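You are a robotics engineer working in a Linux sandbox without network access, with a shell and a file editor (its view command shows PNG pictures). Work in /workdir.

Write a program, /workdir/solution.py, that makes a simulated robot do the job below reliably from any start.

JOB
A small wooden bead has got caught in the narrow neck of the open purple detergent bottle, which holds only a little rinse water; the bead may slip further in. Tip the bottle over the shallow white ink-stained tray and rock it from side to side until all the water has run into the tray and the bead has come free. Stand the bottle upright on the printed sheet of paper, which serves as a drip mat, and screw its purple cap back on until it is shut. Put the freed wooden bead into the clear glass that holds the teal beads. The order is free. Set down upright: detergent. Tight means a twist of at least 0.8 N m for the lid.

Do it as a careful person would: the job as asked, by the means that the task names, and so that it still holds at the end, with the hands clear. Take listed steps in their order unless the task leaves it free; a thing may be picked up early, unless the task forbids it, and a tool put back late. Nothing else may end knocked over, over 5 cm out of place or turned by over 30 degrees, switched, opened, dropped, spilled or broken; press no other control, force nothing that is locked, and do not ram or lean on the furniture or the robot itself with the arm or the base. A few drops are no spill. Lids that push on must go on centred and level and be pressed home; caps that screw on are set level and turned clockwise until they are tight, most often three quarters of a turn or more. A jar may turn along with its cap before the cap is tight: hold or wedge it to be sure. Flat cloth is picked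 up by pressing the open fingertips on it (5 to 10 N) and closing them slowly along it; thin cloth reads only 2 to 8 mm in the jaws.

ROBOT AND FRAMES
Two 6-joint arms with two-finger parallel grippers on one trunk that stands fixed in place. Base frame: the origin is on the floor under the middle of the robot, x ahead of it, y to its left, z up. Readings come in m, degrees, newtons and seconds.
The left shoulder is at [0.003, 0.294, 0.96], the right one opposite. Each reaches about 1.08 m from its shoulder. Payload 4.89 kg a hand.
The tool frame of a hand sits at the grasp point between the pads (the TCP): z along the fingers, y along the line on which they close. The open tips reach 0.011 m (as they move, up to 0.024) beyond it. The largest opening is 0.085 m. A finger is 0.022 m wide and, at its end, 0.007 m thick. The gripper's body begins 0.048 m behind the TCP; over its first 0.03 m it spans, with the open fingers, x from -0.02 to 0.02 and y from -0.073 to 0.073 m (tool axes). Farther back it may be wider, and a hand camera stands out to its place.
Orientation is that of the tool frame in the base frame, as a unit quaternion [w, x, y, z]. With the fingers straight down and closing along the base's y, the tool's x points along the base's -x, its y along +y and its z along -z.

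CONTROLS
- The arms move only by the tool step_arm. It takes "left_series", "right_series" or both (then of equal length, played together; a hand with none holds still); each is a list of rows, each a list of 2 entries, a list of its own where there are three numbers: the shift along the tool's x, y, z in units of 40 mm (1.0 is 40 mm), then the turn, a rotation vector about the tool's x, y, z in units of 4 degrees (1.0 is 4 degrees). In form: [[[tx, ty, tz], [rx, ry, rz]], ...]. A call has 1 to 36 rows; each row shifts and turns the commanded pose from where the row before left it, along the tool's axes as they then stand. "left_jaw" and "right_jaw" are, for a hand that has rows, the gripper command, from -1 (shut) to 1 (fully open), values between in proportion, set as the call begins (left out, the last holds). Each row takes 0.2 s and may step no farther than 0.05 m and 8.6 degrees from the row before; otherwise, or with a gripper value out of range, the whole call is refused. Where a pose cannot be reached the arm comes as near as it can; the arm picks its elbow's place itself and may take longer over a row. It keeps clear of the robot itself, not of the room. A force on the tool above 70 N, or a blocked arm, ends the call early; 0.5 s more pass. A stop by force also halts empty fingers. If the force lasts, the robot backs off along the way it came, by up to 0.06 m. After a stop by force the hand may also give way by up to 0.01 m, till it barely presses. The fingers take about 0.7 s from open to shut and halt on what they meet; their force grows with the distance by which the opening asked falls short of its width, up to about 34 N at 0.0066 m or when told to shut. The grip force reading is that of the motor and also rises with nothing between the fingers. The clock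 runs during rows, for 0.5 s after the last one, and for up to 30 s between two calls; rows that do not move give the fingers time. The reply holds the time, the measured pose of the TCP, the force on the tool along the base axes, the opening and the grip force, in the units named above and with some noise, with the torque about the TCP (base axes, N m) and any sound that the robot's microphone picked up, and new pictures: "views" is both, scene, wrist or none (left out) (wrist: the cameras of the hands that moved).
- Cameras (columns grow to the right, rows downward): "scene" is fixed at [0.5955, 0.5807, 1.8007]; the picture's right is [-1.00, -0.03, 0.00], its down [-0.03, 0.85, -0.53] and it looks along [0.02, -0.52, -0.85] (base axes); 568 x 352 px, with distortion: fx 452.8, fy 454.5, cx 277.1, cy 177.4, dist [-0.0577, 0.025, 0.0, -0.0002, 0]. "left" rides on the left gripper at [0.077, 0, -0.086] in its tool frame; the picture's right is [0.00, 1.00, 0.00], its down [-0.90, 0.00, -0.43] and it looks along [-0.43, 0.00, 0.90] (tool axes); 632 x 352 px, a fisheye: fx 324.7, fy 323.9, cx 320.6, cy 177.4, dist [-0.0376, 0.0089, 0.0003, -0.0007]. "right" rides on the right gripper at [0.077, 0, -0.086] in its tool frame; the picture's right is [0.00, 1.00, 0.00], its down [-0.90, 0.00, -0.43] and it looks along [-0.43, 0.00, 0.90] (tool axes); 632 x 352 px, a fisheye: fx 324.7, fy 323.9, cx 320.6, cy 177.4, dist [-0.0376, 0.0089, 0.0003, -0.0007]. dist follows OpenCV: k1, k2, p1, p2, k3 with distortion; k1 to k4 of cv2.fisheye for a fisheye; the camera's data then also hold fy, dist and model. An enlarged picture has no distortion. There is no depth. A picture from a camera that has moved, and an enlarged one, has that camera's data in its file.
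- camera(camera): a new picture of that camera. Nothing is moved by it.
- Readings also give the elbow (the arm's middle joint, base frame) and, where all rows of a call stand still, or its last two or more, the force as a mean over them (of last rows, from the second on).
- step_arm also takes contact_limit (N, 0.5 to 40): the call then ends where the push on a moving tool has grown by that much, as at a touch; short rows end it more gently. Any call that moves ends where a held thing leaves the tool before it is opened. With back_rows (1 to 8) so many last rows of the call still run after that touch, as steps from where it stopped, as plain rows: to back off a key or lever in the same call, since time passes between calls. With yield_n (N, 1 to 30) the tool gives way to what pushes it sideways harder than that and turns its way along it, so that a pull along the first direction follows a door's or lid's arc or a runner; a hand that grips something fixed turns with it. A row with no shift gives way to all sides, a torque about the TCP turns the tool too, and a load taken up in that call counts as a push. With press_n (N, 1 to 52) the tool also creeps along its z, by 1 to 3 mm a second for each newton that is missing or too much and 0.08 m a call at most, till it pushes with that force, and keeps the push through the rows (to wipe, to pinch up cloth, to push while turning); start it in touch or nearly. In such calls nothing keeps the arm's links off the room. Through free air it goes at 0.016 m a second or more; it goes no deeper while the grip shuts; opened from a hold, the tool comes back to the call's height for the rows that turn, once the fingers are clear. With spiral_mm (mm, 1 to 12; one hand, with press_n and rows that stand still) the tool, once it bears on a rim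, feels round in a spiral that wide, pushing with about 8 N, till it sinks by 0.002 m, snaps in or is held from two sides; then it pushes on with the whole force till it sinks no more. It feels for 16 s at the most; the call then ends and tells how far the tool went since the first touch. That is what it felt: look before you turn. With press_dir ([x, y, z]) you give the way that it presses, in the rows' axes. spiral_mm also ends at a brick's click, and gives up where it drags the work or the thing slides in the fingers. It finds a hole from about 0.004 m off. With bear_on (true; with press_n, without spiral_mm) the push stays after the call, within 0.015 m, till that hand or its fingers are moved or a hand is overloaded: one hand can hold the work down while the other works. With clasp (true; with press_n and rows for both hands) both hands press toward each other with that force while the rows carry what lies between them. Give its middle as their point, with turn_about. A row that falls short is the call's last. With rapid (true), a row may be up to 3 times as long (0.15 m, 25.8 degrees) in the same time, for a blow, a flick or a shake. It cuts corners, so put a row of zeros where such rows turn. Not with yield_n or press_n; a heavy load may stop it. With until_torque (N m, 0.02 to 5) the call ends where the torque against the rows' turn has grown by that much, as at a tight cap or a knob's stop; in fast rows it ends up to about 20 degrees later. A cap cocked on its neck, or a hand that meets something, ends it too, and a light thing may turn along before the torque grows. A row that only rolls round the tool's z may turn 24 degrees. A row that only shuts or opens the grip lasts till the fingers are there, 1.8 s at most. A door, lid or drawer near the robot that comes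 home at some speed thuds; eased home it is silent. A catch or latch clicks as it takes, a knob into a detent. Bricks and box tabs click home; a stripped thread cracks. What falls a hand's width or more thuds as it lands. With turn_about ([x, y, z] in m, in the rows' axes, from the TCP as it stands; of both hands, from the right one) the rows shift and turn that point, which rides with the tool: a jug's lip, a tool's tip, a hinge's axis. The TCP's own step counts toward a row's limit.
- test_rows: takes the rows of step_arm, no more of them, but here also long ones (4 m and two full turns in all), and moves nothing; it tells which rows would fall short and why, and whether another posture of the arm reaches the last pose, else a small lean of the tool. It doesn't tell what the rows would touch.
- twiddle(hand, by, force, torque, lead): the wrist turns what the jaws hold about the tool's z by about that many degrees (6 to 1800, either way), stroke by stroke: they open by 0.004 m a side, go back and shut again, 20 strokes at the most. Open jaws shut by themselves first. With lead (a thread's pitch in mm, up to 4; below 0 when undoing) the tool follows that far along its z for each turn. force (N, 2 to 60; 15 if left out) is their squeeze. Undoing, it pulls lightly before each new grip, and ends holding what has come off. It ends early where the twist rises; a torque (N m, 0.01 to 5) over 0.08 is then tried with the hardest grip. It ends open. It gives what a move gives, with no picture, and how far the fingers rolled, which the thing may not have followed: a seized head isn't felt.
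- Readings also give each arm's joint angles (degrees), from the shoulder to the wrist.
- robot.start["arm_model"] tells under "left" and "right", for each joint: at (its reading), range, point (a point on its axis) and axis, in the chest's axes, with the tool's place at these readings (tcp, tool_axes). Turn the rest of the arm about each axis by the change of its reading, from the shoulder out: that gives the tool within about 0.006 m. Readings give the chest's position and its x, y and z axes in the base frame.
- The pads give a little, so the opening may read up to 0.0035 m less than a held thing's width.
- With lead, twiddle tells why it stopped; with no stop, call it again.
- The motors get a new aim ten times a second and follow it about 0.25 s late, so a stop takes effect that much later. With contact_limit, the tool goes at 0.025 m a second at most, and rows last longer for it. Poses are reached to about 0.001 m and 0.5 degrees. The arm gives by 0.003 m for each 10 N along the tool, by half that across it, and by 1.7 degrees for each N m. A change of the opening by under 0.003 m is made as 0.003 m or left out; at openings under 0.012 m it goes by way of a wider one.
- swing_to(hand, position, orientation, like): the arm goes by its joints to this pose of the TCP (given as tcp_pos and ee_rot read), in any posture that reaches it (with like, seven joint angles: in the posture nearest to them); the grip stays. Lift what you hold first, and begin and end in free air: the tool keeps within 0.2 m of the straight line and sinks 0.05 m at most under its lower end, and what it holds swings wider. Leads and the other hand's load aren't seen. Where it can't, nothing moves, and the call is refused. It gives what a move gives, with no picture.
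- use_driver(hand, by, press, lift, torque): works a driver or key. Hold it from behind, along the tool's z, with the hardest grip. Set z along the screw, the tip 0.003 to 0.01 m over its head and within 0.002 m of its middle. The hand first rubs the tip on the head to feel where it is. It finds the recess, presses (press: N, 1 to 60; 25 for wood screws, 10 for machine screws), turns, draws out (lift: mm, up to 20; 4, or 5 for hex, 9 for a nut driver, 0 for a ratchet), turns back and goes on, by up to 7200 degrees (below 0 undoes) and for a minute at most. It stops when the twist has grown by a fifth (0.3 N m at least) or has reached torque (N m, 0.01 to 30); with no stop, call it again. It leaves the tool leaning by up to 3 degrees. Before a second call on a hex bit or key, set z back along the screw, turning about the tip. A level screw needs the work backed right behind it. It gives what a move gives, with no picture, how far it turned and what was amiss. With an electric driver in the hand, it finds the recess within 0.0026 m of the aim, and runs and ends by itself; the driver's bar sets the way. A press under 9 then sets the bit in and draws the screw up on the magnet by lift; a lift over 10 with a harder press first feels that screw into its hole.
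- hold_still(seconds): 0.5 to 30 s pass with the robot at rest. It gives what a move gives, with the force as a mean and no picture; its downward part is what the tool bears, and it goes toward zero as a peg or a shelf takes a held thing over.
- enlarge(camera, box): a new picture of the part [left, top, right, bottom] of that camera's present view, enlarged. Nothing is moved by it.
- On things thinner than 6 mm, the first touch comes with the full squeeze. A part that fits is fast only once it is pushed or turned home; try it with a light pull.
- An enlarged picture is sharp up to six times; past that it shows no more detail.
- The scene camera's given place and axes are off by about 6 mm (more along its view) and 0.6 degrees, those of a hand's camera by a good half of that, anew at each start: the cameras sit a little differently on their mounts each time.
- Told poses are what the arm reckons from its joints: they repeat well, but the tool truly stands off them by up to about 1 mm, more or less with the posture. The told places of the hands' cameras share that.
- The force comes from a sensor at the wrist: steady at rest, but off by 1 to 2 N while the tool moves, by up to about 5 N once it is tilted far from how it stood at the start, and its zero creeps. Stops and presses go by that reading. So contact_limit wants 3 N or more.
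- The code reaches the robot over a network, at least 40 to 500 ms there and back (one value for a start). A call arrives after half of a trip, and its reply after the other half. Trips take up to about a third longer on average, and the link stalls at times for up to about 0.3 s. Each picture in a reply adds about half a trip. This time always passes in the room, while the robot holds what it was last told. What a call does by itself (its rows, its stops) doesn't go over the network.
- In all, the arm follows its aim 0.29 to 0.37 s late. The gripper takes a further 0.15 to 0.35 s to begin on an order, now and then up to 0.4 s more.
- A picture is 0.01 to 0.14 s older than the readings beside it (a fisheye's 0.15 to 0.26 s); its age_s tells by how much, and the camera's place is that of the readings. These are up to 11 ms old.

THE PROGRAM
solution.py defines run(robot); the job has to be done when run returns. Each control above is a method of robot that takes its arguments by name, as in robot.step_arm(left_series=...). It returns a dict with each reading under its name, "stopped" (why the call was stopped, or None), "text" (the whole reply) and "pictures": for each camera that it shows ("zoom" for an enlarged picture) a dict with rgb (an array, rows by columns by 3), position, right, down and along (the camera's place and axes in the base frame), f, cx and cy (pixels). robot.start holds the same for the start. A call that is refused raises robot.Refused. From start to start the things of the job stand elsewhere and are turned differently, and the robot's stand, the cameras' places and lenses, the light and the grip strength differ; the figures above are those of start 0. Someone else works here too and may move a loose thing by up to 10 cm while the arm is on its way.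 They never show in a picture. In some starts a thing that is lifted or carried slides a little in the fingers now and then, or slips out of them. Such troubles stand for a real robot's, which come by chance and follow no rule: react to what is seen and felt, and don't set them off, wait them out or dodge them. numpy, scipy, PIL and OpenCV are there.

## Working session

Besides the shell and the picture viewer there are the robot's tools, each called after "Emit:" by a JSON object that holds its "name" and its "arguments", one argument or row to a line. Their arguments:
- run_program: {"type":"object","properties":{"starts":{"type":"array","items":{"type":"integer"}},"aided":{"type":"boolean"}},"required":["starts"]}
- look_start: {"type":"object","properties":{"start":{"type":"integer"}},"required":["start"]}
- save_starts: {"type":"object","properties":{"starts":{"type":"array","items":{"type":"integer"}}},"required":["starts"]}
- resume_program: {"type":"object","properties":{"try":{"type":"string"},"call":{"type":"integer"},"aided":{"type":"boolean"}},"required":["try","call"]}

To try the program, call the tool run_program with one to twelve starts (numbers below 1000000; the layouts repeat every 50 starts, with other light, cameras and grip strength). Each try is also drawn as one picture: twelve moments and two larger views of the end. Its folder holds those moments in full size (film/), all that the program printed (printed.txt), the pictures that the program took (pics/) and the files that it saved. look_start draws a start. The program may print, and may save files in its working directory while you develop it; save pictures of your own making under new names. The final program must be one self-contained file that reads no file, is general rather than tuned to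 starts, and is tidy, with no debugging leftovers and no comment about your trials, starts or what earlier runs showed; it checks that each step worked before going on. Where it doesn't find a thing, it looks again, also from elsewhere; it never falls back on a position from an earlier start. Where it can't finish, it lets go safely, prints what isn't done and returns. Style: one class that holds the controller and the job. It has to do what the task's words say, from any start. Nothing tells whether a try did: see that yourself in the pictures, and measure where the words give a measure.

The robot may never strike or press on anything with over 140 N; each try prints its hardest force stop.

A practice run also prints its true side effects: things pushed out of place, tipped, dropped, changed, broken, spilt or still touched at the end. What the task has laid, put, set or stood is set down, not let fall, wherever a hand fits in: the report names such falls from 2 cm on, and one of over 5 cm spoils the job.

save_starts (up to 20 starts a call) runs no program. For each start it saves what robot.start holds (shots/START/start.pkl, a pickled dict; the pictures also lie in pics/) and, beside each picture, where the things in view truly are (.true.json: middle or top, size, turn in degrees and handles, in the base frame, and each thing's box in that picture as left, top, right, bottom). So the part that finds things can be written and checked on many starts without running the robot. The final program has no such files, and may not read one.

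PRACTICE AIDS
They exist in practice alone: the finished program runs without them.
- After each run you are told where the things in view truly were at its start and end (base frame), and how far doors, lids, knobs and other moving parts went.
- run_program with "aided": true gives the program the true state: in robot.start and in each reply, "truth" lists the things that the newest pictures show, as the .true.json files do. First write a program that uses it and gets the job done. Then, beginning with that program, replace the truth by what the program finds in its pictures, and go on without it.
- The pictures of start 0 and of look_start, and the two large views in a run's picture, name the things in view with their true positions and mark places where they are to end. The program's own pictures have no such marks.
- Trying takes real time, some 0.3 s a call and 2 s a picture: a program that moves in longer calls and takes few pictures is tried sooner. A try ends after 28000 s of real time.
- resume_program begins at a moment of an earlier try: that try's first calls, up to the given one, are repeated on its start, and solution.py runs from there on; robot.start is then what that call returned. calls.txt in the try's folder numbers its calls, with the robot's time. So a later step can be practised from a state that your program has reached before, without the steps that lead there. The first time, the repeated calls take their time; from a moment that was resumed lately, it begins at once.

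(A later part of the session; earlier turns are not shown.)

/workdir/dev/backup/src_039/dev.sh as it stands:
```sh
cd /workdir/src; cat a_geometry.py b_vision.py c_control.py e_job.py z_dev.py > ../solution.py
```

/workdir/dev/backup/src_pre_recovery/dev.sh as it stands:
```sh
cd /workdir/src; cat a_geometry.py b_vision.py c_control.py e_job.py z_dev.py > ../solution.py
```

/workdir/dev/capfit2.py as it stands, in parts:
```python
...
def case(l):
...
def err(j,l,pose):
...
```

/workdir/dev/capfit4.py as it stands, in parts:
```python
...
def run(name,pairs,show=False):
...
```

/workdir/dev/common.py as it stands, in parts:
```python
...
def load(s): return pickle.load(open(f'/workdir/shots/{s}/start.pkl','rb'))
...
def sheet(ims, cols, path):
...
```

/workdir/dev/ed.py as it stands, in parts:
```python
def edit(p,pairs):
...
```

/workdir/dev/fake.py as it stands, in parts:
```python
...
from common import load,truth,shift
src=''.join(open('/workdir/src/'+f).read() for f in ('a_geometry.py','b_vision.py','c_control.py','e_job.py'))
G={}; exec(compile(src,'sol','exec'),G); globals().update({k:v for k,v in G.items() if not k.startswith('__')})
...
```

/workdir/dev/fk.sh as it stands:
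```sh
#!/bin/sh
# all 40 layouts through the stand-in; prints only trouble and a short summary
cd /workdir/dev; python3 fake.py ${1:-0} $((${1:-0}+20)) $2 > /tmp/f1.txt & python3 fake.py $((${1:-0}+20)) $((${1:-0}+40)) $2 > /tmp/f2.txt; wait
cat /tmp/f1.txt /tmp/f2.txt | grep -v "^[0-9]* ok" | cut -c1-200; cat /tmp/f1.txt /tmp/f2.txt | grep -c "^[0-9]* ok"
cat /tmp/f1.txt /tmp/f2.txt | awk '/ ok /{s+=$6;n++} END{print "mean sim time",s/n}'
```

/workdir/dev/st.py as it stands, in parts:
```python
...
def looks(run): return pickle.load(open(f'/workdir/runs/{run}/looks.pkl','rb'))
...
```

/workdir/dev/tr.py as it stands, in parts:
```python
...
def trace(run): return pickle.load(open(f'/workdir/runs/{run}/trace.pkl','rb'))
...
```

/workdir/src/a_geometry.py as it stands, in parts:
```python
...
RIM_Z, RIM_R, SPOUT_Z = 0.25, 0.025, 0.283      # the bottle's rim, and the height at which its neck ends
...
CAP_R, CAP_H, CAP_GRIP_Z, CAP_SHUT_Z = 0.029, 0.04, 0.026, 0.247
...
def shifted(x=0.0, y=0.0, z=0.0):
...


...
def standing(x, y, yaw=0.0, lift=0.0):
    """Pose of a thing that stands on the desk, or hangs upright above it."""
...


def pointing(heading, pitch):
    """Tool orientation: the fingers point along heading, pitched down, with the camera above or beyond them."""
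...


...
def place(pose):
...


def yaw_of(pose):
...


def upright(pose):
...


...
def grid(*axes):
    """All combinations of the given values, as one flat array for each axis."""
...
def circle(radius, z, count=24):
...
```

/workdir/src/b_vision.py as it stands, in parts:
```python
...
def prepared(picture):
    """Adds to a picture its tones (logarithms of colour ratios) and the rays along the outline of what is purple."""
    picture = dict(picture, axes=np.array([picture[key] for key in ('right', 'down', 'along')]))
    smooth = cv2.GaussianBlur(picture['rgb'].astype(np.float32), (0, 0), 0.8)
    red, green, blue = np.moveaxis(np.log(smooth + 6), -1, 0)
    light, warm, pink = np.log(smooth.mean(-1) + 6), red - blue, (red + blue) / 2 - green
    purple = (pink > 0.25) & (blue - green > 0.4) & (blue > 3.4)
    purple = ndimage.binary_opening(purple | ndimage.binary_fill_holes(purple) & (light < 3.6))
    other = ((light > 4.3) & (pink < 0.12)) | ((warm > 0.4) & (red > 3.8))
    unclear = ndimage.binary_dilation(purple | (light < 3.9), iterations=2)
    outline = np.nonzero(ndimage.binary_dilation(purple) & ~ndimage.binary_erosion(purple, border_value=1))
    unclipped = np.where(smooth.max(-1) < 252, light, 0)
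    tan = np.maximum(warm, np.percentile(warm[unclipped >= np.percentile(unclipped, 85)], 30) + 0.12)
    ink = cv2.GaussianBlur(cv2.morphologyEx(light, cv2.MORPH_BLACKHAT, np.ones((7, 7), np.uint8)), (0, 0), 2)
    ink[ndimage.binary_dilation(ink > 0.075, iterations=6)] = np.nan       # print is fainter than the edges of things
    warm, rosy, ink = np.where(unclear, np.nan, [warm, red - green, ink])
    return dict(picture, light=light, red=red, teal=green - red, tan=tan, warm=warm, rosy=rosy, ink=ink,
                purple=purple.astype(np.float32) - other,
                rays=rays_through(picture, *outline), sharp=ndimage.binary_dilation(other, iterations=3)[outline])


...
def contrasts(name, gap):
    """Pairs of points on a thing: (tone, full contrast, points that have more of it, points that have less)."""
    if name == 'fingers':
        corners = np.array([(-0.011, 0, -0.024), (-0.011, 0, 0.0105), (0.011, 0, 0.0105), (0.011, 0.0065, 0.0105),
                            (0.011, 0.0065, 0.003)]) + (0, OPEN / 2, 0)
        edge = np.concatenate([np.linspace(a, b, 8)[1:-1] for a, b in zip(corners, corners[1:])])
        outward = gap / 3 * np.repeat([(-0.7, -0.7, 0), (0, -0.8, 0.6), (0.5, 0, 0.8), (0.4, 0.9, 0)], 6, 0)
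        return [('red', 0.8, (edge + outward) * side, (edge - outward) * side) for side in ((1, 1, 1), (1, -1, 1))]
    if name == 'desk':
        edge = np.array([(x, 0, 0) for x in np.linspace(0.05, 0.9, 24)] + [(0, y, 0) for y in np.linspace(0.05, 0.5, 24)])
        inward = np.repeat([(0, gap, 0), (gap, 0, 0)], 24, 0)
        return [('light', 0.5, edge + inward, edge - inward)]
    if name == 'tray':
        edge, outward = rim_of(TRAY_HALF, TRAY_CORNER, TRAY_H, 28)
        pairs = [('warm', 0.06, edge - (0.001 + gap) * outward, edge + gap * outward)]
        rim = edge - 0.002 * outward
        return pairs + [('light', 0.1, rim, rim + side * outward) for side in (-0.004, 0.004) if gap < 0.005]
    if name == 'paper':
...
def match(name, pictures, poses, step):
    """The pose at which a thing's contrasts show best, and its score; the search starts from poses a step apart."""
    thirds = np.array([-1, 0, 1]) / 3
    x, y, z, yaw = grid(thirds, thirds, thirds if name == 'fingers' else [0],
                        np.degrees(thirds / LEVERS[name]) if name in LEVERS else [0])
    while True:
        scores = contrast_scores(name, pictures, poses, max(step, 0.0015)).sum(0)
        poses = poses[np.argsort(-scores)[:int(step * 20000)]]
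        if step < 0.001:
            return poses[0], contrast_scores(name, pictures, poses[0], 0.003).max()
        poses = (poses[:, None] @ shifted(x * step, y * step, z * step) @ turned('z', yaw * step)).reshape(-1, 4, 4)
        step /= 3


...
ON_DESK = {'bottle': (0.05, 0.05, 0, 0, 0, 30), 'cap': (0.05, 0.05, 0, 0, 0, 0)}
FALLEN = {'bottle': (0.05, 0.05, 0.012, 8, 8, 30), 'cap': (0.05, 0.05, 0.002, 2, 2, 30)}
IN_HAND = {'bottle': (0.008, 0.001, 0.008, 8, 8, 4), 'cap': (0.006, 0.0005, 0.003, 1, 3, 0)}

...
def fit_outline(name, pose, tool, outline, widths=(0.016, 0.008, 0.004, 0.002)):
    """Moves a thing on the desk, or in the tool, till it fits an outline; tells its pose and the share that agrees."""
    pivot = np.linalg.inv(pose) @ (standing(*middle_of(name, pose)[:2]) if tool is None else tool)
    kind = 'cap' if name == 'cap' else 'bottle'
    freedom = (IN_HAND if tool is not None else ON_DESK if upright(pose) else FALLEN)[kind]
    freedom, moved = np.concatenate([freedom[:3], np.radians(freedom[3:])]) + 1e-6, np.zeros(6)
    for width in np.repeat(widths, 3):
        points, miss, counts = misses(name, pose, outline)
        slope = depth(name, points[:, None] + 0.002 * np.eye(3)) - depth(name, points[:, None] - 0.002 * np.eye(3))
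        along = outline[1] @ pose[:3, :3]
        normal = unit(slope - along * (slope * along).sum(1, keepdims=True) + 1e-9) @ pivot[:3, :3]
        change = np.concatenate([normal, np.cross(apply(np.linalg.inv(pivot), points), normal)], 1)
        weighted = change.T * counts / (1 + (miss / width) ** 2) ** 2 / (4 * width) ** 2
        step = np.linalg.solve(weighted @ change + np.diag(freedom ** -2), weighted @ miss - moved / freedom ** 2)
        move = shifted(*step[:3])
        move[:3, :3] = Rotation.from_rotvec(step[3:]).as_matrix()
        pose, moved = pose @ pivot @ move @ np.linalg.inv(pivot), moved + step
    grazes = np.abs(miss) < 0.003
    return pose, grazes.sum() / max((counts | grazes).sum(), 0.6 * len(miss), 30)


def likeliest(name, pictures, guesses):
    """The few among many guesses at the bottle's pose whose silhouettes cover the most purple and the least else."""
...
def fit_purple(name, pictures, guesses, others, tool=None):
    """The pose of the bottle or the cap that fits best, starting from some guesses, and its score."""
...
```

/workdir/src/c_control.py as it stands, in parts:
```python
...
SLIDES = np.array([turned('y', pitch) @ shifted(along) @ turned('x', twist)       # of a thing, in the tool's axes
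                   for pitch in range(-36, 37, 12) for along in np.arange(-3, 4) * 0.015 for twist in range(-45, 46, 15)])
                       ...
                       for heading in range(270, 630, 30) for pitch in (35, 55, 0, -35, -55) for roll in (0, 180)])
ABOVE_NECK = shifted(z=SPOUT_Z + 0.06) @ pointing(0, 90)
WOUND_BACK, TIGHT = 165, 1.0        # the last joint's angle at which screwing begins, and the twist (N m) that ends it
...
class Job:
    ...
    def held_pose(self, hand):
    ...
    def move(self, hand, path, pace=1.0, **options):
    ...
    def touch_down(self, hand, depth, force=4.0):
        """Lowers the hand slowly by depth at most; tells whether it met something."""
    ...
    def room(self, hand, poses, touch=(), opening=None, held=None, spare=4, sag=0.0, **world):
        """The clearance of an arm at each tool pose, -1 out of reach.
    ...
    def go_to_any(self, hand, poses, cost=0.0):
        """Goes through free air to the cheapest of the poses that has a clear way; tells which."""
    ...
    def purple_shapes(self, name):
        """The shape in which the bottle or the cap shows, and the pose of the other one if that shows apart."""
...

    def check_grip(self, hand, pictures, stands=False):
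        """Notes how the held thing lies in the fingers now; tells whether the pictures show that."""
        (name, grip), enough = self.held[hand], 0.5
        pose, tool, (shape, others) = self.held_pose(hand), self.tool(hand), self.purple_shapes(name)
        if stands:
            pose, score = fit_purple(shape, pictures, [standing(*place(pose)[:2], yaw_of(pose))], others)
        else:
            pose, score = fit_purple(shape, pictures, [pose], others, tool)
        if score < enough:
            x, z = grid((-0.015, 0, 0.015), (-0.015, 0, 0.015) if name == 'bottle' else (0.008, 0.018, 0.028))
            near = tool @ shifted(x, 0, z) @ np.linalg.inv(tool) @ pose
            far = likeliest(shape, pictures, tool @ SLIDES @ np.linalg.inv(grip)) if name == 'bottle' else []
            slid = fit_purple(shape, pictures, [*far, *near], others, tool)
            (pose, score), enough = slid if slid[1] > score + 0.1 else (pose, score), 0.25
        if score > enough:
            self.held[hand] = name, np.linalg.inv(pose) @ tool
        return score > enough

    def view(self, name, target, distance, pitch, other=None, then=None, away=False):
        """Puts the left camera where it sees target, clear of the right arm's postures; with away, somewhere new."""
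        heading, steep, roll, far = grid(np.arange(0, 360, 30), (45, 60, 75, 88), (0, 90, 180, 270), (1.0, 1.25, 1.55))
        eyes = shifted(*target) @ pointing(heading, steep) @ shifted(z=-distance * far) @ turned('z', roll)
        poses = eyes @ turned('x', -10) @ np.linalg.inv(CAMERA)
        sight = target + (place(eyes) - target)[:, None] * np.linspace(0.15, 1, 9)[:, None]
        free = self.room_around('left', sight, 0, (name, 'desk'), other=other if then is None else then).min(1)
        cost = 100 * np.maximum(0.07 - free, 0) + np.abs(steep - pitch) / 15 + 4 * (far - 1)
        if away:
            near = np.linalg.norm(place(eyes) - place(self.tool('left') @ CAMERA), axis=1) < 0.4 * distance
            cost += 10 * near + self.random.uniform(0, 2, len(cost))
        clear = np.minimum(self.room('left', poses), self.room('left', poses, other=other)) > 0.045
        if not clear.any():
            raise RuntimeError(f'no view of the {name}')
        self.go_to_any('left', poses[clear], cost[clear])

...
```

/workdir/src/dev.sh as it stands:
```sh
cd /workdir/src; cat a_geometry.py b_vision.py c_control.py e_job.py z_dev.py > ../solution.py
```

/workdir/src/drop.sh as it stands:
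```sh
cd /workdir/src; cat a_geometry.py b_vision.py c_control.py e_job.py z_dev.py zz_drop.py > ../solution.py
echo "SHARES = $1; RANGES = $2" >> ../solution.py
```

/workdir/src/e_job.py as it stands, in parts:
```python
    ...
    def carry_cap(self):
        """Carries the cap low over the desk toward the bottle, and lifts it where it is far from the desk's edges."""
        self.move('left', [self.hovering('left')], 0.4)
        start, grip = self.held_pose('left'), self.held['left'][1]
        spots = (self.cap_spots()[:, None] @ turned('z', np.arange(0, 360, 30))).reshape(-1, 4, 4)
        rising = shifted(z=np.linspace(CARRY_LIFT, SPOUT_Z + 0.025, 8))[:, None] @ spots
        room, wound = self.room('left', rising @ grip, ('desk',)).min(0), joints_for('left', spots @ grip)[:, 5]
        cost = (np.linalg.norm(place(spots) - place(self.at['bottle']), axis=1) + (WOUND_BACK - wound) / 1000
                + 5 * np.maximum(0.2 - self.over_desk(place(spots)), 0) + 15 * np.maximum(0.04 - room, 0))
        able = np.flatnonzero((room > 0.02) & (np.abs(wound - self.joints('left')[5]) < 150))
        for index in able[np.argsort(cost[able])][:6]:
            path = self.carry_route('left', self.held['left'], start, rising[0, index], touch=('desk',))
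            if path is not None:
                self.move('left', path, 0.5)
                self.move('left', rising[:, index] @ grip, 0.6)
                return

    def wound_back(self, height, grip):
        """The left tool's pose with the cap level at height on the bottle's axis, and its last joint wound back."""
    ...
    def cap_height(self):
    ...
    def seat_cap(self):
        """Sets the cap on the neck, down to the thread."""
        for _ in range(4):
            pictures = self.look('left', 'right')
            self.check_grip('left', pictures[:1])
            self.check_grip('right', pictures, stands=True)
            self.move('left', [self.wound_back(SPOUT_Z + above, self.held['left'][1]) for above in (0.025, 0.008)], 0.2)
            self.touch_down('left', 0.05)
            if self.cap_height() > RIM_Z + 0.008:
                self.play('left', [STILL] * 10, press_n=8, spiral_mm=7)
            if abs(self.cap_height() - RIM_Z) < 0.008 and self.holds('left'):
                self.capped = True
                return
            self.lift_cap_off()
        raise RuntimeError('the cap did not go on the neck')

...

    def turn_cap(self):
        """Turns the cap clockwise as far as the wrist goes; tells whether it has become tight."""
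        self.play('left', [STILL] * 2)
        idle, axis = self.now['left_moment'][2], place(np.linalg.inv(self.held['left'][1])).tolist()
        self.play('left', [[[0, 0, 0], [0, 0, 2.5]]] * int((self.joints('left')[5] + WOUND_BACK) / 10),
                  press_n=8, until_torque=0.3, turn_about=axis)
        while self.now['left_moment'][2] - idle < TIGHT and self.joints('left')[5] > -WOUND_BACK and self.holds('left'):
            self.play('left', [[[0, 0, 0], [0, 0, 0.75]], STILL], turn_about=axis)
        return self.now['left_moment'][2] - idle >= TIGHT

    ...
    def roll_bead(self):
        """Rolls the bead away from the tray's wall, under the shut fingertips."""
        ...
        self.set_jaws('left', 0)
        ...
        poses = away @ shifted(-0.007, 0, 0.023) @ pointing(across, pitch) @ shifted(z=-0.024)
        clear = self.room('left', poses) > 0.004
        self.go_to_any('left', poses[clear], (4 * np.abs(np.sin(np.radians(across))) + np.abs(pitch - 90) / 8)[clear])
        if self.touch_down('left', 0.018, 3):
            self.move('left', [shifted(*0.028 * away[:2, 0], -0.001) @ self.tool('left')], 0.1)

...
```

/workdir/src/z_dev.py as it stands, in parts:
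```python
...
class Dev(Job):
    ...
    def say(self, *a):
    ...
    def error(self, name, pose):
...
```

```bash
cd /workdir/dev; python3 tr.py 051_start157 132 160 left "wooden bead" | cut -c1-200;  python3 tr.py 051_start157 348 372 left "wooden bead" | cut -c1-200; python3 - <<'E'
import sys; sys.path.insert(0,'/workdir/dev')
import pickle,cv2,numpy as np
from common import sheet
from tr import trace
from scipy.spatial.transform import Rotation
log=pickle.load(open('/workdir/runs/051_start157/looks.pkl','rb'))
print([l['count'] for l in log if l['count']>130][:8])
L=[l for l in log if l['count']>130]
ims=[l['shots']['left']['rgb'] for l in (L[0],L[1],L[2],L[3])]
sheet(ims,2,'/workdir/view/a.png')
for t in trace('051_start157'):
    if t['count'] in (138,141,142,143,144,356,359,360,361):
        print(t['count'],t['where'][-30:],Rotation.from_quat(np.roll(t['now']['left_ee_rot'],-1)).as_matrix().T.round(2).tolist(),t['now']['stopped'])
E
```

```text
133 376 _bead/take_bead/set_jaws [0.597, 0.223, 0.917] F [-1.5 -0.4 -0.4] M [ 0.09 -0.2  -0.06] w 0.0299 0.1 ([0.815, 0.406, 0.753], 90)
134 379 ad/search/view/go_to_any [0.785, 0.358, 0.897] F [-1.2 -0.5 -1. ] M [ 0.12 -0.21 -0.02] w 0.0299 0.0 ([0.815, 0.406, 0.753], 90)
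136 383 ead/pinch_bead/go_to_any [0.797, 0.396, 0.818] F [-0.7 -0.7  0.1] M [ 0.12 -0.1   0.01] w 0.0299 0.1 ([0.815, 0.406, 0.753], 90)
138 385 ad/pinch_bead/pinch_bead [0.812, 0.403, 0.787] F [-0.4 -0.8  0.4] M [ 0.11 -0.04  0.02] w 0.0299 0.0 ([0.815, 0.406, 0.753], 90)
139 386 ad/pinch_bead/touch_down [0.812, 0.403, 0.782] F [-0.3 -1.   1.2] M [ 0.22 -0.06  0.04] w 0.0299 0.5 ([0.816, 0.406, 0.753], 90)
140 388 ead/pinch_bead/roll_bead [0.811, 0.403, 0.807] F [ 0.3 -0.6 -1.3] M [ 0.14 -0.02  0.02] w 0.0299 0.1 ([0.816, 0.406, 0.753], 90)
141 391 _bead/roll_bead/set_jaws [0.812, 0.403, 0.807] F [-0.1 -0.8 -1.5] M [ 0.16 -0.07  0.02] w 0.0 29.1 ([0.816, 0.406, 0.753], 90)
142 393 bead/roll_bead/go_to_any [0.815, 0.405, 0.799] F [-0.3 -0.7 -0.2] M [ 0.11 -0.04  0.02] w 0.0 29.3 ([0.816, 0.406, 0.753], 90)
143 396 ead/roll_bead/touch_down [0.815, 0.405, 0.788] F [-1.  -0.9  0.6] M [ 0.14 -0.12  0.03] w 0.0 29.6 ([0.815, 0.406, 0.753], 90)
144 399 ead/pinch_bead/roll_bead [0.79, 0.395, 0.787] F [-0.4 -1.4 -0.3] M [ 0.22 -0.07  0.04] w 0.0 29.3 ([0.816, 0.406, 0.753], 90)
145 401 move_bead/take_bead [0.79, 0.394, 0.826] F [-0.2 -0.3 -1.2] M [ 0.08 -0.08 -0.01] w 0.0 29.3 ([0.816, 0.406, 0.753], 90)
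146 403 _bead/take_bead/set_jaws [0.79, 0.394, 0.826] F [-0.1 -0.4 -1.2] M [ 0.1  -0.07  0.  ] w 0.0299 0.1 ([0.816, 0.406, 0.753], 90)
147 405 ad/search/view/go_to_any [0.77, 0.385, 0.9] F [-0.6 -0.4 -0.6] M [ 0.08 -0.11  0.  ] w 0.0299 0.0 ([0.816, 0.406, 0.753], 90)
149 407 ead/pinch_bead/go_to_any [0.798, 0.395, 0.818] F [-0.5 -0.3  0.1] M [ 0.05 -0.07  0.01] w 0.0299 0.1 ([0.816, 0.406, 0.753], 90)
151 409 ad/pinch_bead/pinch_bead [0.812, 0.403, 0.787] F [-0.4 -1.   0.1] M [ 0.14 -0.06  0.02] w 0.0299 0.0 ([0.816, 0.406, 0.753], 90)
152 411 ad/pinch_bead/touch_down [0.812, 0.403, 0.782] F [-0.3 -1.   1.5] M [ 0.21 -0.04  0.04] w 0.0299 0.3 ([0.816, 0.406, 0.753], 90)
153 413 ead/pinch_bead/roll_bead [0.812, 0.403, 0.807] F [ 0.6 -0.7 -0.5] M [0.11 0.06 0.03] w 0.0299 0.0 ([0.816, 0.406, 0.753], 90)
154 415 _bead/roll_bead/set_jaws [0.812, 0.403, 0.807] F [ 0.5 -0.7  0. ] M [0.11 0.07 0.02] w 0.0 29.4 ([0.816, 0.406, 0.753], 90)
155 419 bead/roll_bead/go_to_any [0.816, 0.405, 0.799] F [-0.8 -0.7 -0.6] M [ 0.13 -0.13  0.02] w 0.0 29.7 ([0.816, 0.406, 0.753], 90)
156 421 ead/roll_bead/touch_down [0.816, 0.405, 0.788] F [-0.3 -0.6  1.3] M [ 0.09 -0.03  0.01] w 0.0 29.7 ([0.816, 0.406, 0.753], 90)
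157 424 ead/pinch_bead/roll_bead [0.79, 0.394, 0.787] F [ 0.5 -0.4  0. ] M [0.08 0.07 0.03] w 0.0 29.4 ([0.816, 0.406, 0.753], 90)
158 426 move_bead/take_bead [0.79, 0.394, 0.827] F [ 0.1 -0.5 -0.6] M [ 0.1  -0.02  0.01] w 0.0 30.0 ([0.816, 0.406, 0.753], 90)
159 429 _bead/take_bead/set_jaws [0.79, 0.394, 0.827] F [ 0.  -0.6 -0.2] M [ 0.11 -0.02  0.01] w 0.0299 0.1 ([0.816, 0.406, 0.753], 90)
160 430 ad/search/view/go_to_any [0.77, 0.385, 0.899] F [ 0.1 -0.9 -0.8] M [ 0.15 -0.02  0.03] w 0.0299 0.1 ([0.816, 0.406, 0.753], 90)
348 821 ad/search/view/go_to_any [0.599, 0.36, 0.93] F [-0.3 -0.1 -0.2] M [-0.01 -0.03  0.04] w 0.0 29.6 ([0.817, 0.407, 0.753], 90)
350 824 _bead/take_bead/set_jaws [0.599, 0.36, 0.93] F [-0.5 -0.1 -0.2] M [-0.01 -0.05  0.04] w 0.0299 0.1 ([0.817, 0.407, 0.753], 90)
351 831 ad/search/view/go_to_any [0.771, 0.428, 0.899] F [-0.4  0.4  0.1] M [-0.05 -0.05 -0.02] w 0.0299 0.0 ([0.817, 0.407, 0.753], 90)
353 838 ead/pinch_bead/go_to_any [0.799, 0.394, 0.818] F [-0.6 -0.1 -0.9] M [ 0.03 -0.13 -0.01] w 0.0299 0.1 ([0.817, 0.407, 0.753], 90)
355 840 ad/pinch_bead/pinch_bead [0.816, 0.405, 0.787] F [-0.3  0.3 -0.7] M [ 0.01 -0.08 -0.01] w 0.0299 0.1 ([0.817, 0.407, 0.753], 90)
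356 841 ad/pinch_bead/touch_down [0.816, 0.405, 0.782] F [-0.5  0.2  0.9] M [ 0.01 -0.05  0.  ] w 0.0299 0.3 ([0.817, 0.407, 0.753], 90)
357 843 ead/pinch_bead/roll_bead [0.816, 0.405, 0.807] F [-0.5 -0.3 -0.7] M [ 0.08 -0.1  -0.01] w 0.0299 0.1 ([0.817, 0.407, 0.753], 90)
358 845 _bead/roll_bead/set_jaws [0.816, 0.405, 0.807] F [-0.4 -0.5 -0.3] M [ 0.09 -0.08  0.  ] w 0.0 29.4 ([0.817, 0.407, 0.753], 90)
359 852 bead/roll_bead/go_to_any [0.826, 0.41, 0.801] F [-0.1  0.  -1.3] M [ 0.01 -0.02  0.01] w 0.0 29.4 ([0.817, 0.407, 0.753], 90)
360 855 ead/roll_bead/touch_down [0.826, 0.41, 0.786] F [-0.6 -0.4  0.3] M [ 0.03 -0.12  0.01] w 0.0 29.7 ([0.817, 0.407, 0.752], 90)
361 858 ead/pinch_bead/roll_bead [0.801, 0.398, 0.786] F [0.3 0.7 1.9] M [-0.02 -0.06  0.01] w 0.0 27.0 ([0.797, 0.397, 0.752], 90)
362 860 move_bead/take_bead [0.802, 0.398, 0.824] F [-0.4  0.2 -1. ] M [-0.03 -0.07  0.  ] w 0.0 29.7 ([0.797, 0.397, 0.753], 90)
363 862 _bead/take_bead/set_jaws [0.802, 0.398, 0.824] F [-0.5  0.  -0.9] M [ 0.   -0.08  0.  ] w 0.0299 0.0 ([0.797, 0.397, 0.753], 90)
364 868 ad/search/view/go_to_any [0.781, 0.431, 0.902] F [ 0.4  0.1 -0.5] M [-0.03  0.05 -0.02] w 0.0299 0.0 ([0.797, 0.397, 0.753], 90)
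366 872 ead/pinch_bead/go_to_any [0.799, 0.391, 0.819] F [-0.3  0.  -0.4] M [ 0.   -0.06  0.01] w 0.0299 0.1 ([0.797, 0.397, 0.753], 90)
368 874 ad/pinch_bead/pinch_bead [0.797, 0.39, 0.785] F [-0.4 -0.4 -1.1] M [ 0.06 -0.08  0.01] w 0.0299 0.0 ([0.797, 0.397, 0.753], 90)
369 877 ad/pinch_bead/touch_down [0.797, 0.39, 0.768] F [-0.3 -0.2  0.6] M [ 0.03 -0.03  0.01] w 0.0299 0.0 ([0.799, 0.397, 0.752], 90)
370 878 ad/pinch_bead/pinch_bead [0.797, 0.39, 0.771] F [-1.2 -0.5 -0.9] M [ 0.06 -0.19  0.01] w 0.0299 0.0 ([0.799, 0.397, 0.753], 90)
371 881 bead/pinch_bead/set_jaws [0.797, 0.39, 0.771] F [-1.4 -0.4 -0.9] M [ 0.05 -0.21  0.01] w 0.0188 37.1 ([0.797, 0.396, 0.753], 90)
372 883 move_bead/take_bead [0.797, 0.39, 0.812] F [-0.5 -0.2 -1. ] M [ 0.03 -0.08  0.  ] w 0.0188 36.3 ([0.797, 0.396, 0.793], 90)
[132, 135, 137, 148, 150, 161, 163, 174]
138 ake_bead/pinch_bead/pinch_bead [[0.82, 0.47, 0.34], [0.5, -0.87, -0.0], [0.29, 0.17, -0.94]] None
141 /pinch_bead/roll_bead/set_jaws [[0.82, 0.47, 0.34], [0.5, -0.87, -0.0], [0.29, 0.17, -0.94]] None
142 pinch_bead/roll_bead/go_to_any [[0.86, 0.37, 0.34], [0.39, -0.92, 0.0], [0.32, 0.13, -0.94]] None
143 inch_bead/roll_bead/touch_down [[0.86, 0.37, 0.34], [0.39, -0.92, 0.0], [0.32, 0.13, -0.94]] stopped in row 8 (left hand): the force on the tool changed by as much as was asked; the commanded pose now lies on the row's line, as far along as the tool got
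144 inch_bead/pinch_bead/roll_bead [[0.86, 0.37, 0.34], [0.39, -0.92, 0.0], [0.32, 0.13, -0.94]] None
356 nch_bead/pinch_bead/touch_down [[-0.81, -0.47, -0.34], [-0.5, 0.87, -0.0], [0.3, 0.17, -0.94]] stopped in row 5 (left hand): the force on the tool changed by as much as was asked; the commanded pose now lies on the row's line, as far along as the tool got
359 pinch_bead/roll_bead/go_to_any [[-0.59, -0.81, -0.0], [-0.81, 0.59, -0.0], [0.0, 0.0, -1.0]] None
360 inch_bead/roll_bead/touch_down [[-0.59, -0.81, -0.0], [-0.81, 0.59, -0.0], [0.0, 0.0, -1.0]] stopped in row 9 (left hand): the force on the tool changed by as much as was asked; the commanded pose now lies on the row's line, as far along as the tool got
361 inch_bead/pinch_bead/roll_bead [[-0.59, -0.81, -0.0], [-0.81, 0.59, -0.0], [0.0, 0.0, -1.0]] None
```

View /workdir/view/a.png

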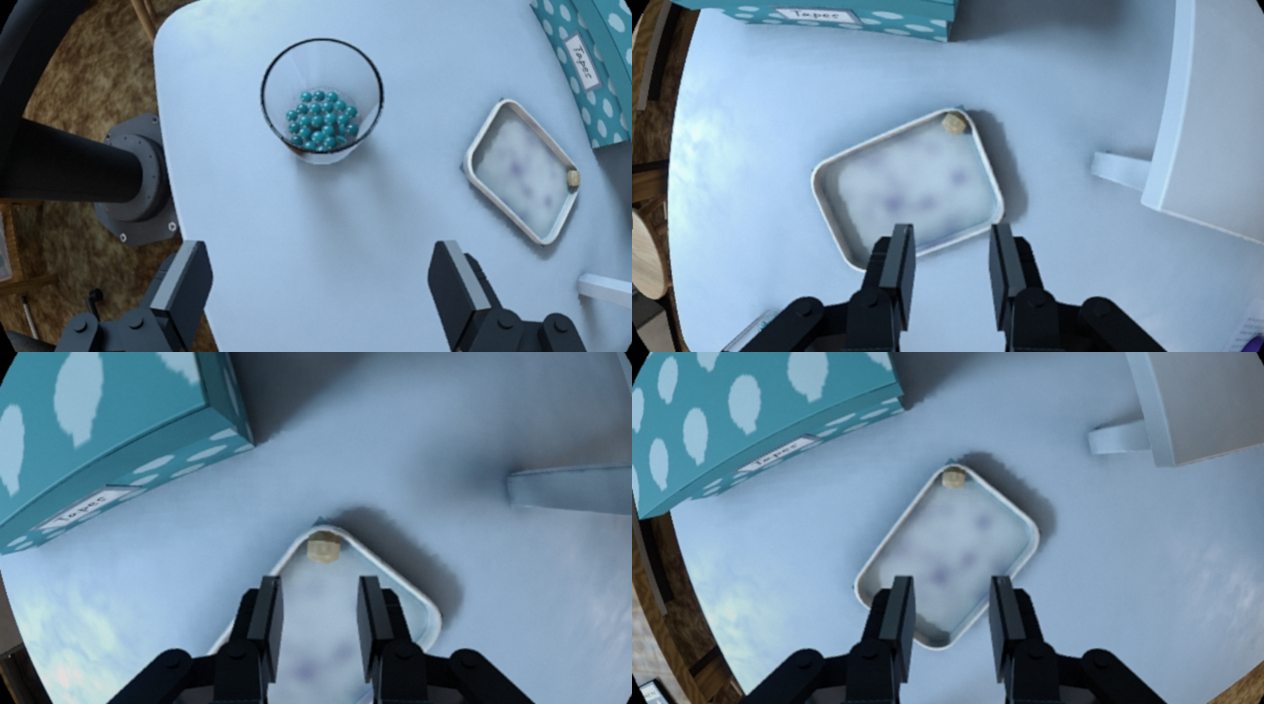

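```bash
cd /workdir; mkdir -p dev/backup/051; cp src/* dev/backup/051/; cd dev; python3 - <<'E'
from ed import edit
edit('b_vision.py',[]) if False else None
import re
def sub(f,pairs):
    p='/workdir/src/'+f; s=open(p).read()
    for a,b in pairs:
        assert s.count(a)==1,(f,a,s.count(a))
        s=s.replace(a,b)
    open(p,'w').write(s)
sub('b_vision.py',[
("""                purple=purple.astype(np.float32) - other,
""","""                purple=purple.astype(np.float32) - other, rough=ndimage.gaussian_gradient_magnitude(light, 0.7),
"""),
("""    if name == 'desk':
        edge""","""    if name == 'cap top':       # in the axes of the tool that holds it: a bright ring round a smooth middle
        ring, foot = circle(0.0245, 0.001, 32), np.roll(circle(0.0285, CAP_H, 36), 5, 0)[:11]
        return [('light', 0.1, ring, circle(0.0275, 0.001, 32)), ('light', 0.1, ring, circle(0.022, 0.001, 32)),
                ('rough', 0.02, circle(0.0225, 0.002, 32), circle(0.0195, 0.002, 32)),
                *[('rough', 0.02, foot, foot - (0, 0, up)) for up in (0.005, 0.007)]]
    if name == 'desk':
        edge"""),
("thirds if name == 'fingers' else [0],","thirds if name in ('fingers', 'cap top') else [0],"),
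("IN_HAND = {'bottle': (0.008, 0.001, 0.008, 8, 8, 4), 'cap': (0.006, 0.0005, 0.003, 1, 3, 0)}","IN_HAND = (0.008, 0.001, 0.008, 8, 8, 4)"),
("    freedom = (IN_HAND if tool is not None else ON_DESK if upright(pose) else FALLEN)[kind]","    freedom = IN_HAND if tool is not None else (ON_DESK if upright(pose) else FALLEN)[kind]"),
])
s=open('/workdir/src/c_control.py').read()
a=s.index("    def check_grip("); b=s.index("    def view(")
s=s[:a]+'''    def check_grip(self, hand, pictures, stands=False):
        """Notes how the bottle lies in the fingers now; tells whether the pictures show that."""
        pose, tool, (shape, others) = self.held_pose(hand), self.tool(hand), self.purple_shapes('bottle')
        enough = 0.5
        if stands:
            pose, score = fit_purple(shape, pictures, [standing(*place(pose)[:2], yaw_of(pose))], others)
        else:
            pose, score = fit_purple(shape, pictures, [pose], others, tool)
        if score < enough:
            x, z = grid((-0.015, 0, 0.015), (-0.015, 0, 0.015))
            near = tool @ shifted(x, 0, z) @ np.linalg.inv(tool) @ pose
            far = likeliest(shape, pictures, tool @ SLIDES @ np.linalg.inv(self.held[hand][1]))
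            slid = fit_purple(shape, pictures, [*far, *near], others, tool)
            (pose, score), enough = slid if slid[1] > score + 0.1 else (pose, score), 0.25
        if score > enough:
            self.held[hand] = 'bottle', np.linalg.inv(pose) @ tool
        return score > enough

    def check_cap(self, picture):
        """Notes where the cap lies in the left fingers now, if the picture shows that."""
        pose, tool = self.held_pose('left'), self.tool('left')
        guesses = tool @ shifted(*grid(np.arange(-0.018, 0.019, 0.002), (-0.001, 0.001), np.arange(-0.03, 0.017, 0.002)))
        top, score = match('cap top', [picture], guesses, 0.002)
        if score > 0.4:
            pose[:3, 3] += place(top) - place(pose @ shifted(z=CAP_H))
            self.held['left'] = 'cap', np.linalg.inv(pose) @ tool

'''+s[b:]
s=s.replace("ABOVE_NECK = shifted(z=SPOUT_Z + 0.06) @ pointing(0, 90)","CAP_HOVER = SPOUT_Z + 0.034\nABOVE_NECK = shifted(z=CAP_HOVER + CAP_GRIP_Z) @ pointing(0, 90)")
open('/workdir/src/c_control.py','w').write(s)
s=open('/workdir/src/e_job.py').read()
s=s.replace("SPOUT_Z + 0.025","CAP_HOVER")
open('/workdir/src/e_job.py','w').write(s)
sub('e_job.py',[
("            self.check_grip('left', pictures[:1])\n","            self.check_cap(pictures[0])\n"),
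("""            self.move('left', [self.wound_back(SPOUT_Z + above, self.held['left'][1]) for above in (0.025, 0.008)], 0.2)
            self.touch_down('left', 0.05)
""","""            self.move('left', [self.wound_back(z, self.held['left'][1]) for z in (CAP_HOVER, SPOUT_Z + 0.01)], 0.2)
            self.touch_down('left', 0.06)
"""),
("abs(self.cap_height() - RIM_Z) < 0.008 and","abs(self.cap_height() - RIM_Z) < 0.015 and"),
("""        clear = self.room('left', poses) > 0.004
        self.go_to_any('left', poses[clear], (4 * np.abs(np.sin(np.radians(across))) + np.abs(pitch - 90) / 8)[clear])
""","""        wedge = np.maximum(-poses[:, :3, 2] @ away[:3, 0], 0)       # fingers that slant toward the wall lose the bead
        cost = 4 * np.abs(np.sin(np.radians(across))) + np.abs(pitch - 90) / 8 + 20 * wedge
        clear = self.room('left', poses) > 0.004
        self.go_to_any('left', poses[clear], cost[clear] + self.random.uniform(0, 2, clear.sum()))
"""),
])
sub('z_dev.py',[
("    def turn_cap(self):","""    def check_cap(self, picture):
        before = self.held['left'][1]
        super().check_cap(picture)
        d = self.error('cap', self.held_pose('left'))
        self.log[-1].setdefault('grips', []).append(('left', 'cap', d, self.held['left'][1]))
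        moved = 1000 * (place(np.linalg.inv(self.held['left'][1])) - place(np.linalg.inv(before)))
        if d is None or np.linalg.norm(d) > 4 or np.linalg.norm(moved) > 5:
            self.say('CAP moved', moved.round(), 'err', None if d is None else d.round())

    def turn_cap(self):"""),
])
E
grep -n "CAP_HOVER" ../src/*.py; cat > capfit7.py <<'E'
from capfit2 import *
E=[]
for r,l in items:
    j,p=case(l); j.check_cap(p[0]); E.append(err(j,l,j.held_pose('left')))
E=np.array(E); print('median',np.median(E,0),'sd',E.std(0),'p95',np.percentile(np.linalg.norm(E,axis=1),95))
for (r,l),e in zip(items,E):
    if np.linalg.norm(e)>4: print(r,l['count'],e)
E
export OMP_NUM_THREADS=1 OPENBLAS_NUM_THREADS=1; python3 capfit7.py; grep -n "check_grip\|def look\|def sighting" fake.py stress.py fall.py smoke.py d10.py 2>/dev/null
```

```text
../src/c_control.py:18:CAP_HOVER = SPOUT_Z + 0.034
../src/c_control.py:19:ABOVE_NECK = shifted(z=CAP_HOVER + CAP_GRIP_Z) @ pointing(0, 90)
../src/e_job.py:332:        rising = shifted(z=np.linspace(CARRY_LIFT, CAP_HOVER, 8))[:, None] @ spots
../src/e_job.py:353:        self.move('left', [shifted(z=CAP_HOVER - self.cap_height()) @ self.tool('left')], 0.3, contact_limit=15)
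../src/e_job.py:359:            self.go_to_any('left', self.wound_back(CAP_HOVER, self.held['left'][1])[None])
../src/e_job.py:364:        self.go_to_any('left', self.wound_back(CAP_HOVER, self.held['left'][1])[None])
../src/e_job.py:372:            self.move('left', [self.wound_back(z, self.held['left'][1]) for z in (CAP_HOVER, SPOUT_Z + 0.01)], 0.2)
median [ 1.6 -0.1 -1. ] sd [0.9 0.6 1.5] p95 4.733632601365305
030_start37 99 [ 2.9  0.2 -3.5]
035_start37 101 [ 3.1  0.4 -3.9]
044_start59 82 [ 3.6  0.1 -4.1]
045_start77 99 [ 4.2 -0.5 -6.8]
045_start77 105 [ 4.1 -1.5 -6.2]
045_start77 111 [ 4.1 -0.4 -5.7]
045_start77 117 [ 4.7 -0.8 -8.8]
050_start159 145 [ 4.5 -0.7 -3.2]
050_start164 96 [-1.   0.4  7.8]
fake.py:56:    def look(s,*hands):
fake.py:58:    def sighting(s,name,pictures,reach):
fake.py:62:    def check_grip(s,*a,**k): return True
smoke.py:12:    for h in gr: done.add((h,j.held[h][0])); print(h,j.check_grip(h,P),end='; ')
```

```bash
cd /workdir/dev; export OMP_NUM_THREADS=1 OPENBLAS_NUM_THREADS=1; cat > capfit5.py <<'E'
from capfit4 import *
def T(R,z,fr):
    ring=circle(R,z,32); foot=np.roll(circle(fr,CAP_H,36),5,0)[:11]
    return [('light',.1,ring,circle(R+.003,z,32)),('light',.1,ring,circle(R-.0025,z,32)),('rough',.02,circle(R-.002,z+.001,32),circle(R-.005,z+.001,32))]+[('rough',.02,foot,foot-(0,0,u)) for u in (.005,.007)]
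V=[(.025,.001,.029),(.025,0,.029),(.0255,.001,.029),(.025,.001,.03),(.0245,0,.029),(.0255,.002,.03)]
for k in V[int(sys.argv[1])::2]: run(k,T(*k))
E
python3 capfit5.py 0 > /tmp/a.txt & python3 capfit5.py 1; wait; cat /tmp/a.txt
```

```text
(0.025, 0, 0.029) median [ 0.  -0.2  1.4] sd [0.7 0.6 0.9] p95 3.2 max 8.8 score min/med 0.49 0.77
(0.025, 0.001, 0.03) median [-0.9 -0.1  1.1] sd [0.7 0.6 1. ] p95 4.0 max 9.3 score min/med 0.45 0.75
(0.0255, 0.002, 0.03) median [-1.  -0.1  0.5] sd [1.  0.6 1. ] p95 3.6 max 9.9 score min/med 0.46 0.72
(0.025, 0.001, 0.029) median [ 0.4 -0.2  0.2] sd [0.6 0.6 0.9] p95 3.0 max 10.2 score min/med 0.48 0.76
(0.0255, 0.001, 0.029) median [ 0.1 -0.2  0.8] sd [0.8 0.6 1. ] p95 4.4 max 8.3 score min/med 0.46 0.72
(0.0245, 0, 0.029) median [ 0.3 -0.1  0.9] sd [0.7 0.6 0.9] p95 3.7 max 8.0 score min/med 0.47 0.76
```

```bash
cd /workdir/dev; export OMP_NUM_THREADS=1 OPENBLAS_NUM_THREADS=1; python3 - <<'E'
def sub(f,pairs):
    p='/workdir/'+f; s=open(p).read()
    for a,b in pairs:
        assert s.count(a)==1,(f,a,s.count(a))
        s=s.replace(a,b)
    open(p,'w').write(s)
sub('src/b_vision.py',[("""        ring, foot = circle(0.0245, 0.001, 32), np.roll(circle(0.0285, CAP_H, 36), 5, 0)[:11]
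        return [('light', 0.1, ring, circle(0.0275, 0.001, 32)), ('light', 0.1, ring, circle(0.022, 0.001, 32)),
                ('rough', 0.02, circle(0.0225, 0.002, 32), circle(0.0195, 0.002, 32)),
""","""        ring, foot = circle(0.025, 0.001, 32), np.roll(circle(CAP_R, CAP_H, 36), 5, 0)[:11]
        return [('light', 0.1, ring, circle(0.028, 0.001, 32)), ('light', 0.1, ring, circle(0.0225, 0.001, 32)),
                ('rough', 0.02, circle(0.023, 0.002, 32), circle(0.02, 0.002, 32)),
""")])
sub('dev/fake.py',[("    def check_grip(s,*a,**k): return True\n","    def check_grip(s,*a,**k): return True\n    def check_cap(s,*a): pass\n")])
E
python3 capfit7.py; cat smoke.py; sed -n 1,75p fake.py
```

```text
median [ 0.4 -0.2  0.2] sd [0.9 0.6 1.5] p95 3.076408721101908
045_start77 99 [ 3.5 -0.5 -6.1]
045_start77 111 [ 3.4 -0.4 -5. ]
045_start77 117 [ 3.3 -0.8 -6.8]
050_start164 96 [-3.   0.4  9.8]
"""runs every kind of sighting on real pictures, so that a typo shows before a long try"""
from st import *
import sys
run=sys.argv[1] if len(sys.argv)>1 else '023_start0'
L=looks(run); done=set()
for e in L:
    todo=[n for n,*_ in e.get('sightings',[]) if n not in done]; gr=[h for h,n,*_ in e.get('grips',[]) if (h,n) not in done]
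    if not todo and not gr: continue
    j,_=job(run,e['count']); P=[prepared(p) for p in e['shots'].values()]
    j.at.setdefault('desk',L[1]['at']['desk'])
    for n in todo: done.add(n); print(n,j.sighting(n,P,NEARBY if n in j.at else ANYWHERE)[1].__round__(2),end='; ')
    for h in gr: done.add((h,j.held[h][0])); print(h,j.check_grip(h,P),end='; ')
j,e=job(run,L[0]['count']); j.at['desk']=L[1]['at']['desk']; print('paper',j.sighting('paper',[prepared(p) for p in e['shots'].values()],ANYWHERE)[1])
"""kinematic stand-in robot to test planning"""
import sys,io,contextlib,time,traceback,numpy as np
from common import load,truth,shift
src=''.join(open('/workdir/src/'+f).read() for f in ('a_geometry.py','b_vision.py','c_control.py','e_job.py'))
G={}; exec(compile(src,'sol','exec'),G); globals().update({k:v for k,v in G.items() if not k.startswith('__')})
class Fake:
    class Refused(Exception): pass
    def __init__(s,n,rng=None):
        st=load(n); s.T={}; s.q={}; s.w={'left':.085,'right':.085}; s.t=0; s.hold={}; s.tw=0; s.calls=0; s.pics=0
        for h in s.w:
            T=shifted(*st[h+'_tcp_pos']); T[:3,:3]=Rotation.from_quat(np.roll(st[h+'_ee_rot'],-1)).as_matrix(); s.T[h]=T; s.q[h]=np.delete(st[h+'_joint angles'],2)
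        t=truth(n); s.paper=t['paper sheet']
        s.P={k:standing(*t[m]['centre'][:2],t[m]['yaw']) for k,m in (('bottle','laundry detergent'),('tray','mixing tray'),('glass','bead jar'))}
        s.P['cap']=standing(*(shift(n)[:2]+(0.686,-0.021)))
        if rng is not None:
            s.P['bottle']=s.P['bottle']@turned('z',rng.uniform(0,360)); s.P['tray']=s.P['tray']@turned('z',rng.uniform(0,360))
        s.P['bead']=s.P['tray']@shifted(0.01,0.01,0.013)
        c=np.array(s.paper['own_corners']); e=max((c[1]-c[0],c[3]-c[0]),key=np.linalg.norm); s.P['paper']=standing(*s.paper['centre'][:2],np.degrees(np.arctan2(e[1],e[0])))
        s.desk=shifted(*shift(n))@standing(0.382*.7071,0.418*.7071,-45)
        s.start=s.reply()
    def reply(s,stopped=None):
        o={'t':s.t,'stopped':stopped,'right_mean force':[0,0,0]}
        for h in s.w:
            o[h+'_tcp_pos']=place(s.T[h]).tolist(); o[h+'_ee_rot']=np.roll(Rotation.from_matrix(s.T[h][:3,:3]).as_quat(),1).tolist()
            o[h+'_joint angles']=np.insert(s.q[h],2,0).tolist(); o[h+'_grip_width']=s.w[h]; o[h+'_force']=[0,0,0]; o[h+'_moment']=[0,0,max(0,(s.tw-265)*.06)]
        return o
    def camera(s,camera): s.pics+=1; return s.reply()
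    def hold_still(s,seconds): s.t+=seconds; return s.reply()
    def swing_to(s,hand,position,orientation,like):
        s.q[hand]=np.delete(like,2); assert allowed(s.q[hand]),(hand,s.q[hand]); s.T[hand]=link_frames(hand,s.q[hand])[3]; return s.reply()
    def step_arm(s,**a):
        h='left' if 'left_series' in a else 'right'; rows=a[h+'_series']; assert 1<=len(rows)<=36; s.calls+=1; s.t+=.7+.2*len(rows)
        if h+'_jaw' in a:
            s.w[h]=(a[h+'_jaw']+1)/2*.085; s.hold.pop(h,None)
            if s.w[h]==0:
                for k,l,w in (('cap',(0,0,.032),.058),('cap',(0,0,.02),.058),('bottle',(.07,0,.157),.024),('bottle',(0,0,.258),.052),('bead',(0,0,.016),.019)):
                    if np.linalg.norm(place(s.P[k]@shifted(*l))-place(s.T[h]))<.012: s.hold[h]=(k,np.linalg.inv(s.T[h])@s.P[k]); s.w[h]=w; break
        for t,r in rows:
            assert np.linalg.norm(t)*.04<=.05 and (np.linalg.norm(r)*4<=8.6 or not any(r[:2]+t)),(t,r)
            D=shifted(*np.multiply(t,.04)); D[:3,:3]=Rotation.from_rotvec(np.multiply(r,4),degrees=True).as_matrix(); s.T[h]=s.T[h]@D
            s.q[h]=joints_for(h,s.T[h]); assert np.isfinite(s.q[h]).all() and abs(s.q[h][5])<175,('reach',h,s.q[h])
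            k=s.hold.get(h,[None])[0]
            if k: s.P[k]=s.T[h]@s.hold[h][1]
            if k=='cap' and np.linalg.norm(t)<.02 and place(s.P[k])[2]<.995 and place(s.P[k])[2]>.9:
                s.tw+=r[2]*4
                if 'until_torque' in a and s.tw>268: return s.reply('torque')
            if 'contact_limit' in a and len(rows)>1 and rows[0]==rows[-1]:
                z=place(s.P[k])[2] if k else place(s.T[h])[2]
                if k in HEIGHTS and not (k=='cap' and z>.9): z=apply(s.P[k],SKINS[k])[:,2].min()+(.25 if k=='cap' else 0)
                if not k and s.w[h]==0 and np.linalg.norm((middle_of('cap',s.P['cap'])-place(s.T[h]))[:2])<.01:
                    if s.P['cap'][2,2]>.7 and z<.804: return s.reply('touch')
                    continue
                if z<{'bottle':.7401,'cap':.9901,'bead':.794,None:.7668}[k]: return s.reply('touch')
        return s.reply()
class Sim(Job):
    def look(s,*hands):
        G['match']=lambda *a:(s.robot.desk,1); s.robot.pics+=len(hands); return list(hands)
    def sighting(s,name,pictures,reach):
        P=s.robot.P[name]
        if name in HEIGHTS and abs(P[2,2])<.7: return P,1
        return (shifted(*place(P)) if name=='bead' else standing(*place(P)[:2],yaw_of(P) if name not in('cap','glass') else 0)),1
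    def check_grip(s,*a,**k): return True
    def check_cap(s,*a): pass
if __name__=='__main__':
    rand=len(sys.argv)>3
    for n in range(int(sys.argv[1]),int(sys.argv[2])):
        f=Fake(n%40,np.random.default_rng(n) if rand else None); t0=time.time(); buf=io.StringIO(); log=[]
        j=Sim(f)
        for name in ('plan_transfer','plan_pour'):
            def wrap(fn,name=name):
                def g(*a,**k):
                    r=fn(*a,**k); log.append(('%s %s p%d %.2f'%(a[0],a[1],np.degrees(np.arcsin(-r[0][2,2])),np.linalg.norm(place(r[1])-place(j.at[a[1]]))) if r else 'none') if name=='plan_transfer' else 'pour %d %d %d '%r[0][1:4]+str(np.interp((103,135,160),ROLLS,j.spout_heights(r[0])).round(3))); return r
                return g
            setattr(j,name,wrap(getattr(j,name)))
        try:
```

```bash
cd /workdir/dev; export OMP_NUM_THREADS=1 OPENBLAS_NUM_THREADS=1; sed -i "s/print(h,j.check_grip(h,P),end='; ')/print(h,j.check_grip(h,P) if j.held[h][0]=='bottle' else j.check_cap(P[0]),end='; ')/" smoke.py; sh fk.sh; cd ..; sh src/dev.sh; cd dev; python3 smoke.py
```

```text
40
mean sim time 321.95
bottle 0.74; cap 0.83; tray 0.55; glass 0.67; right True; bead 0.91; left None; paper 0.6736223
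```

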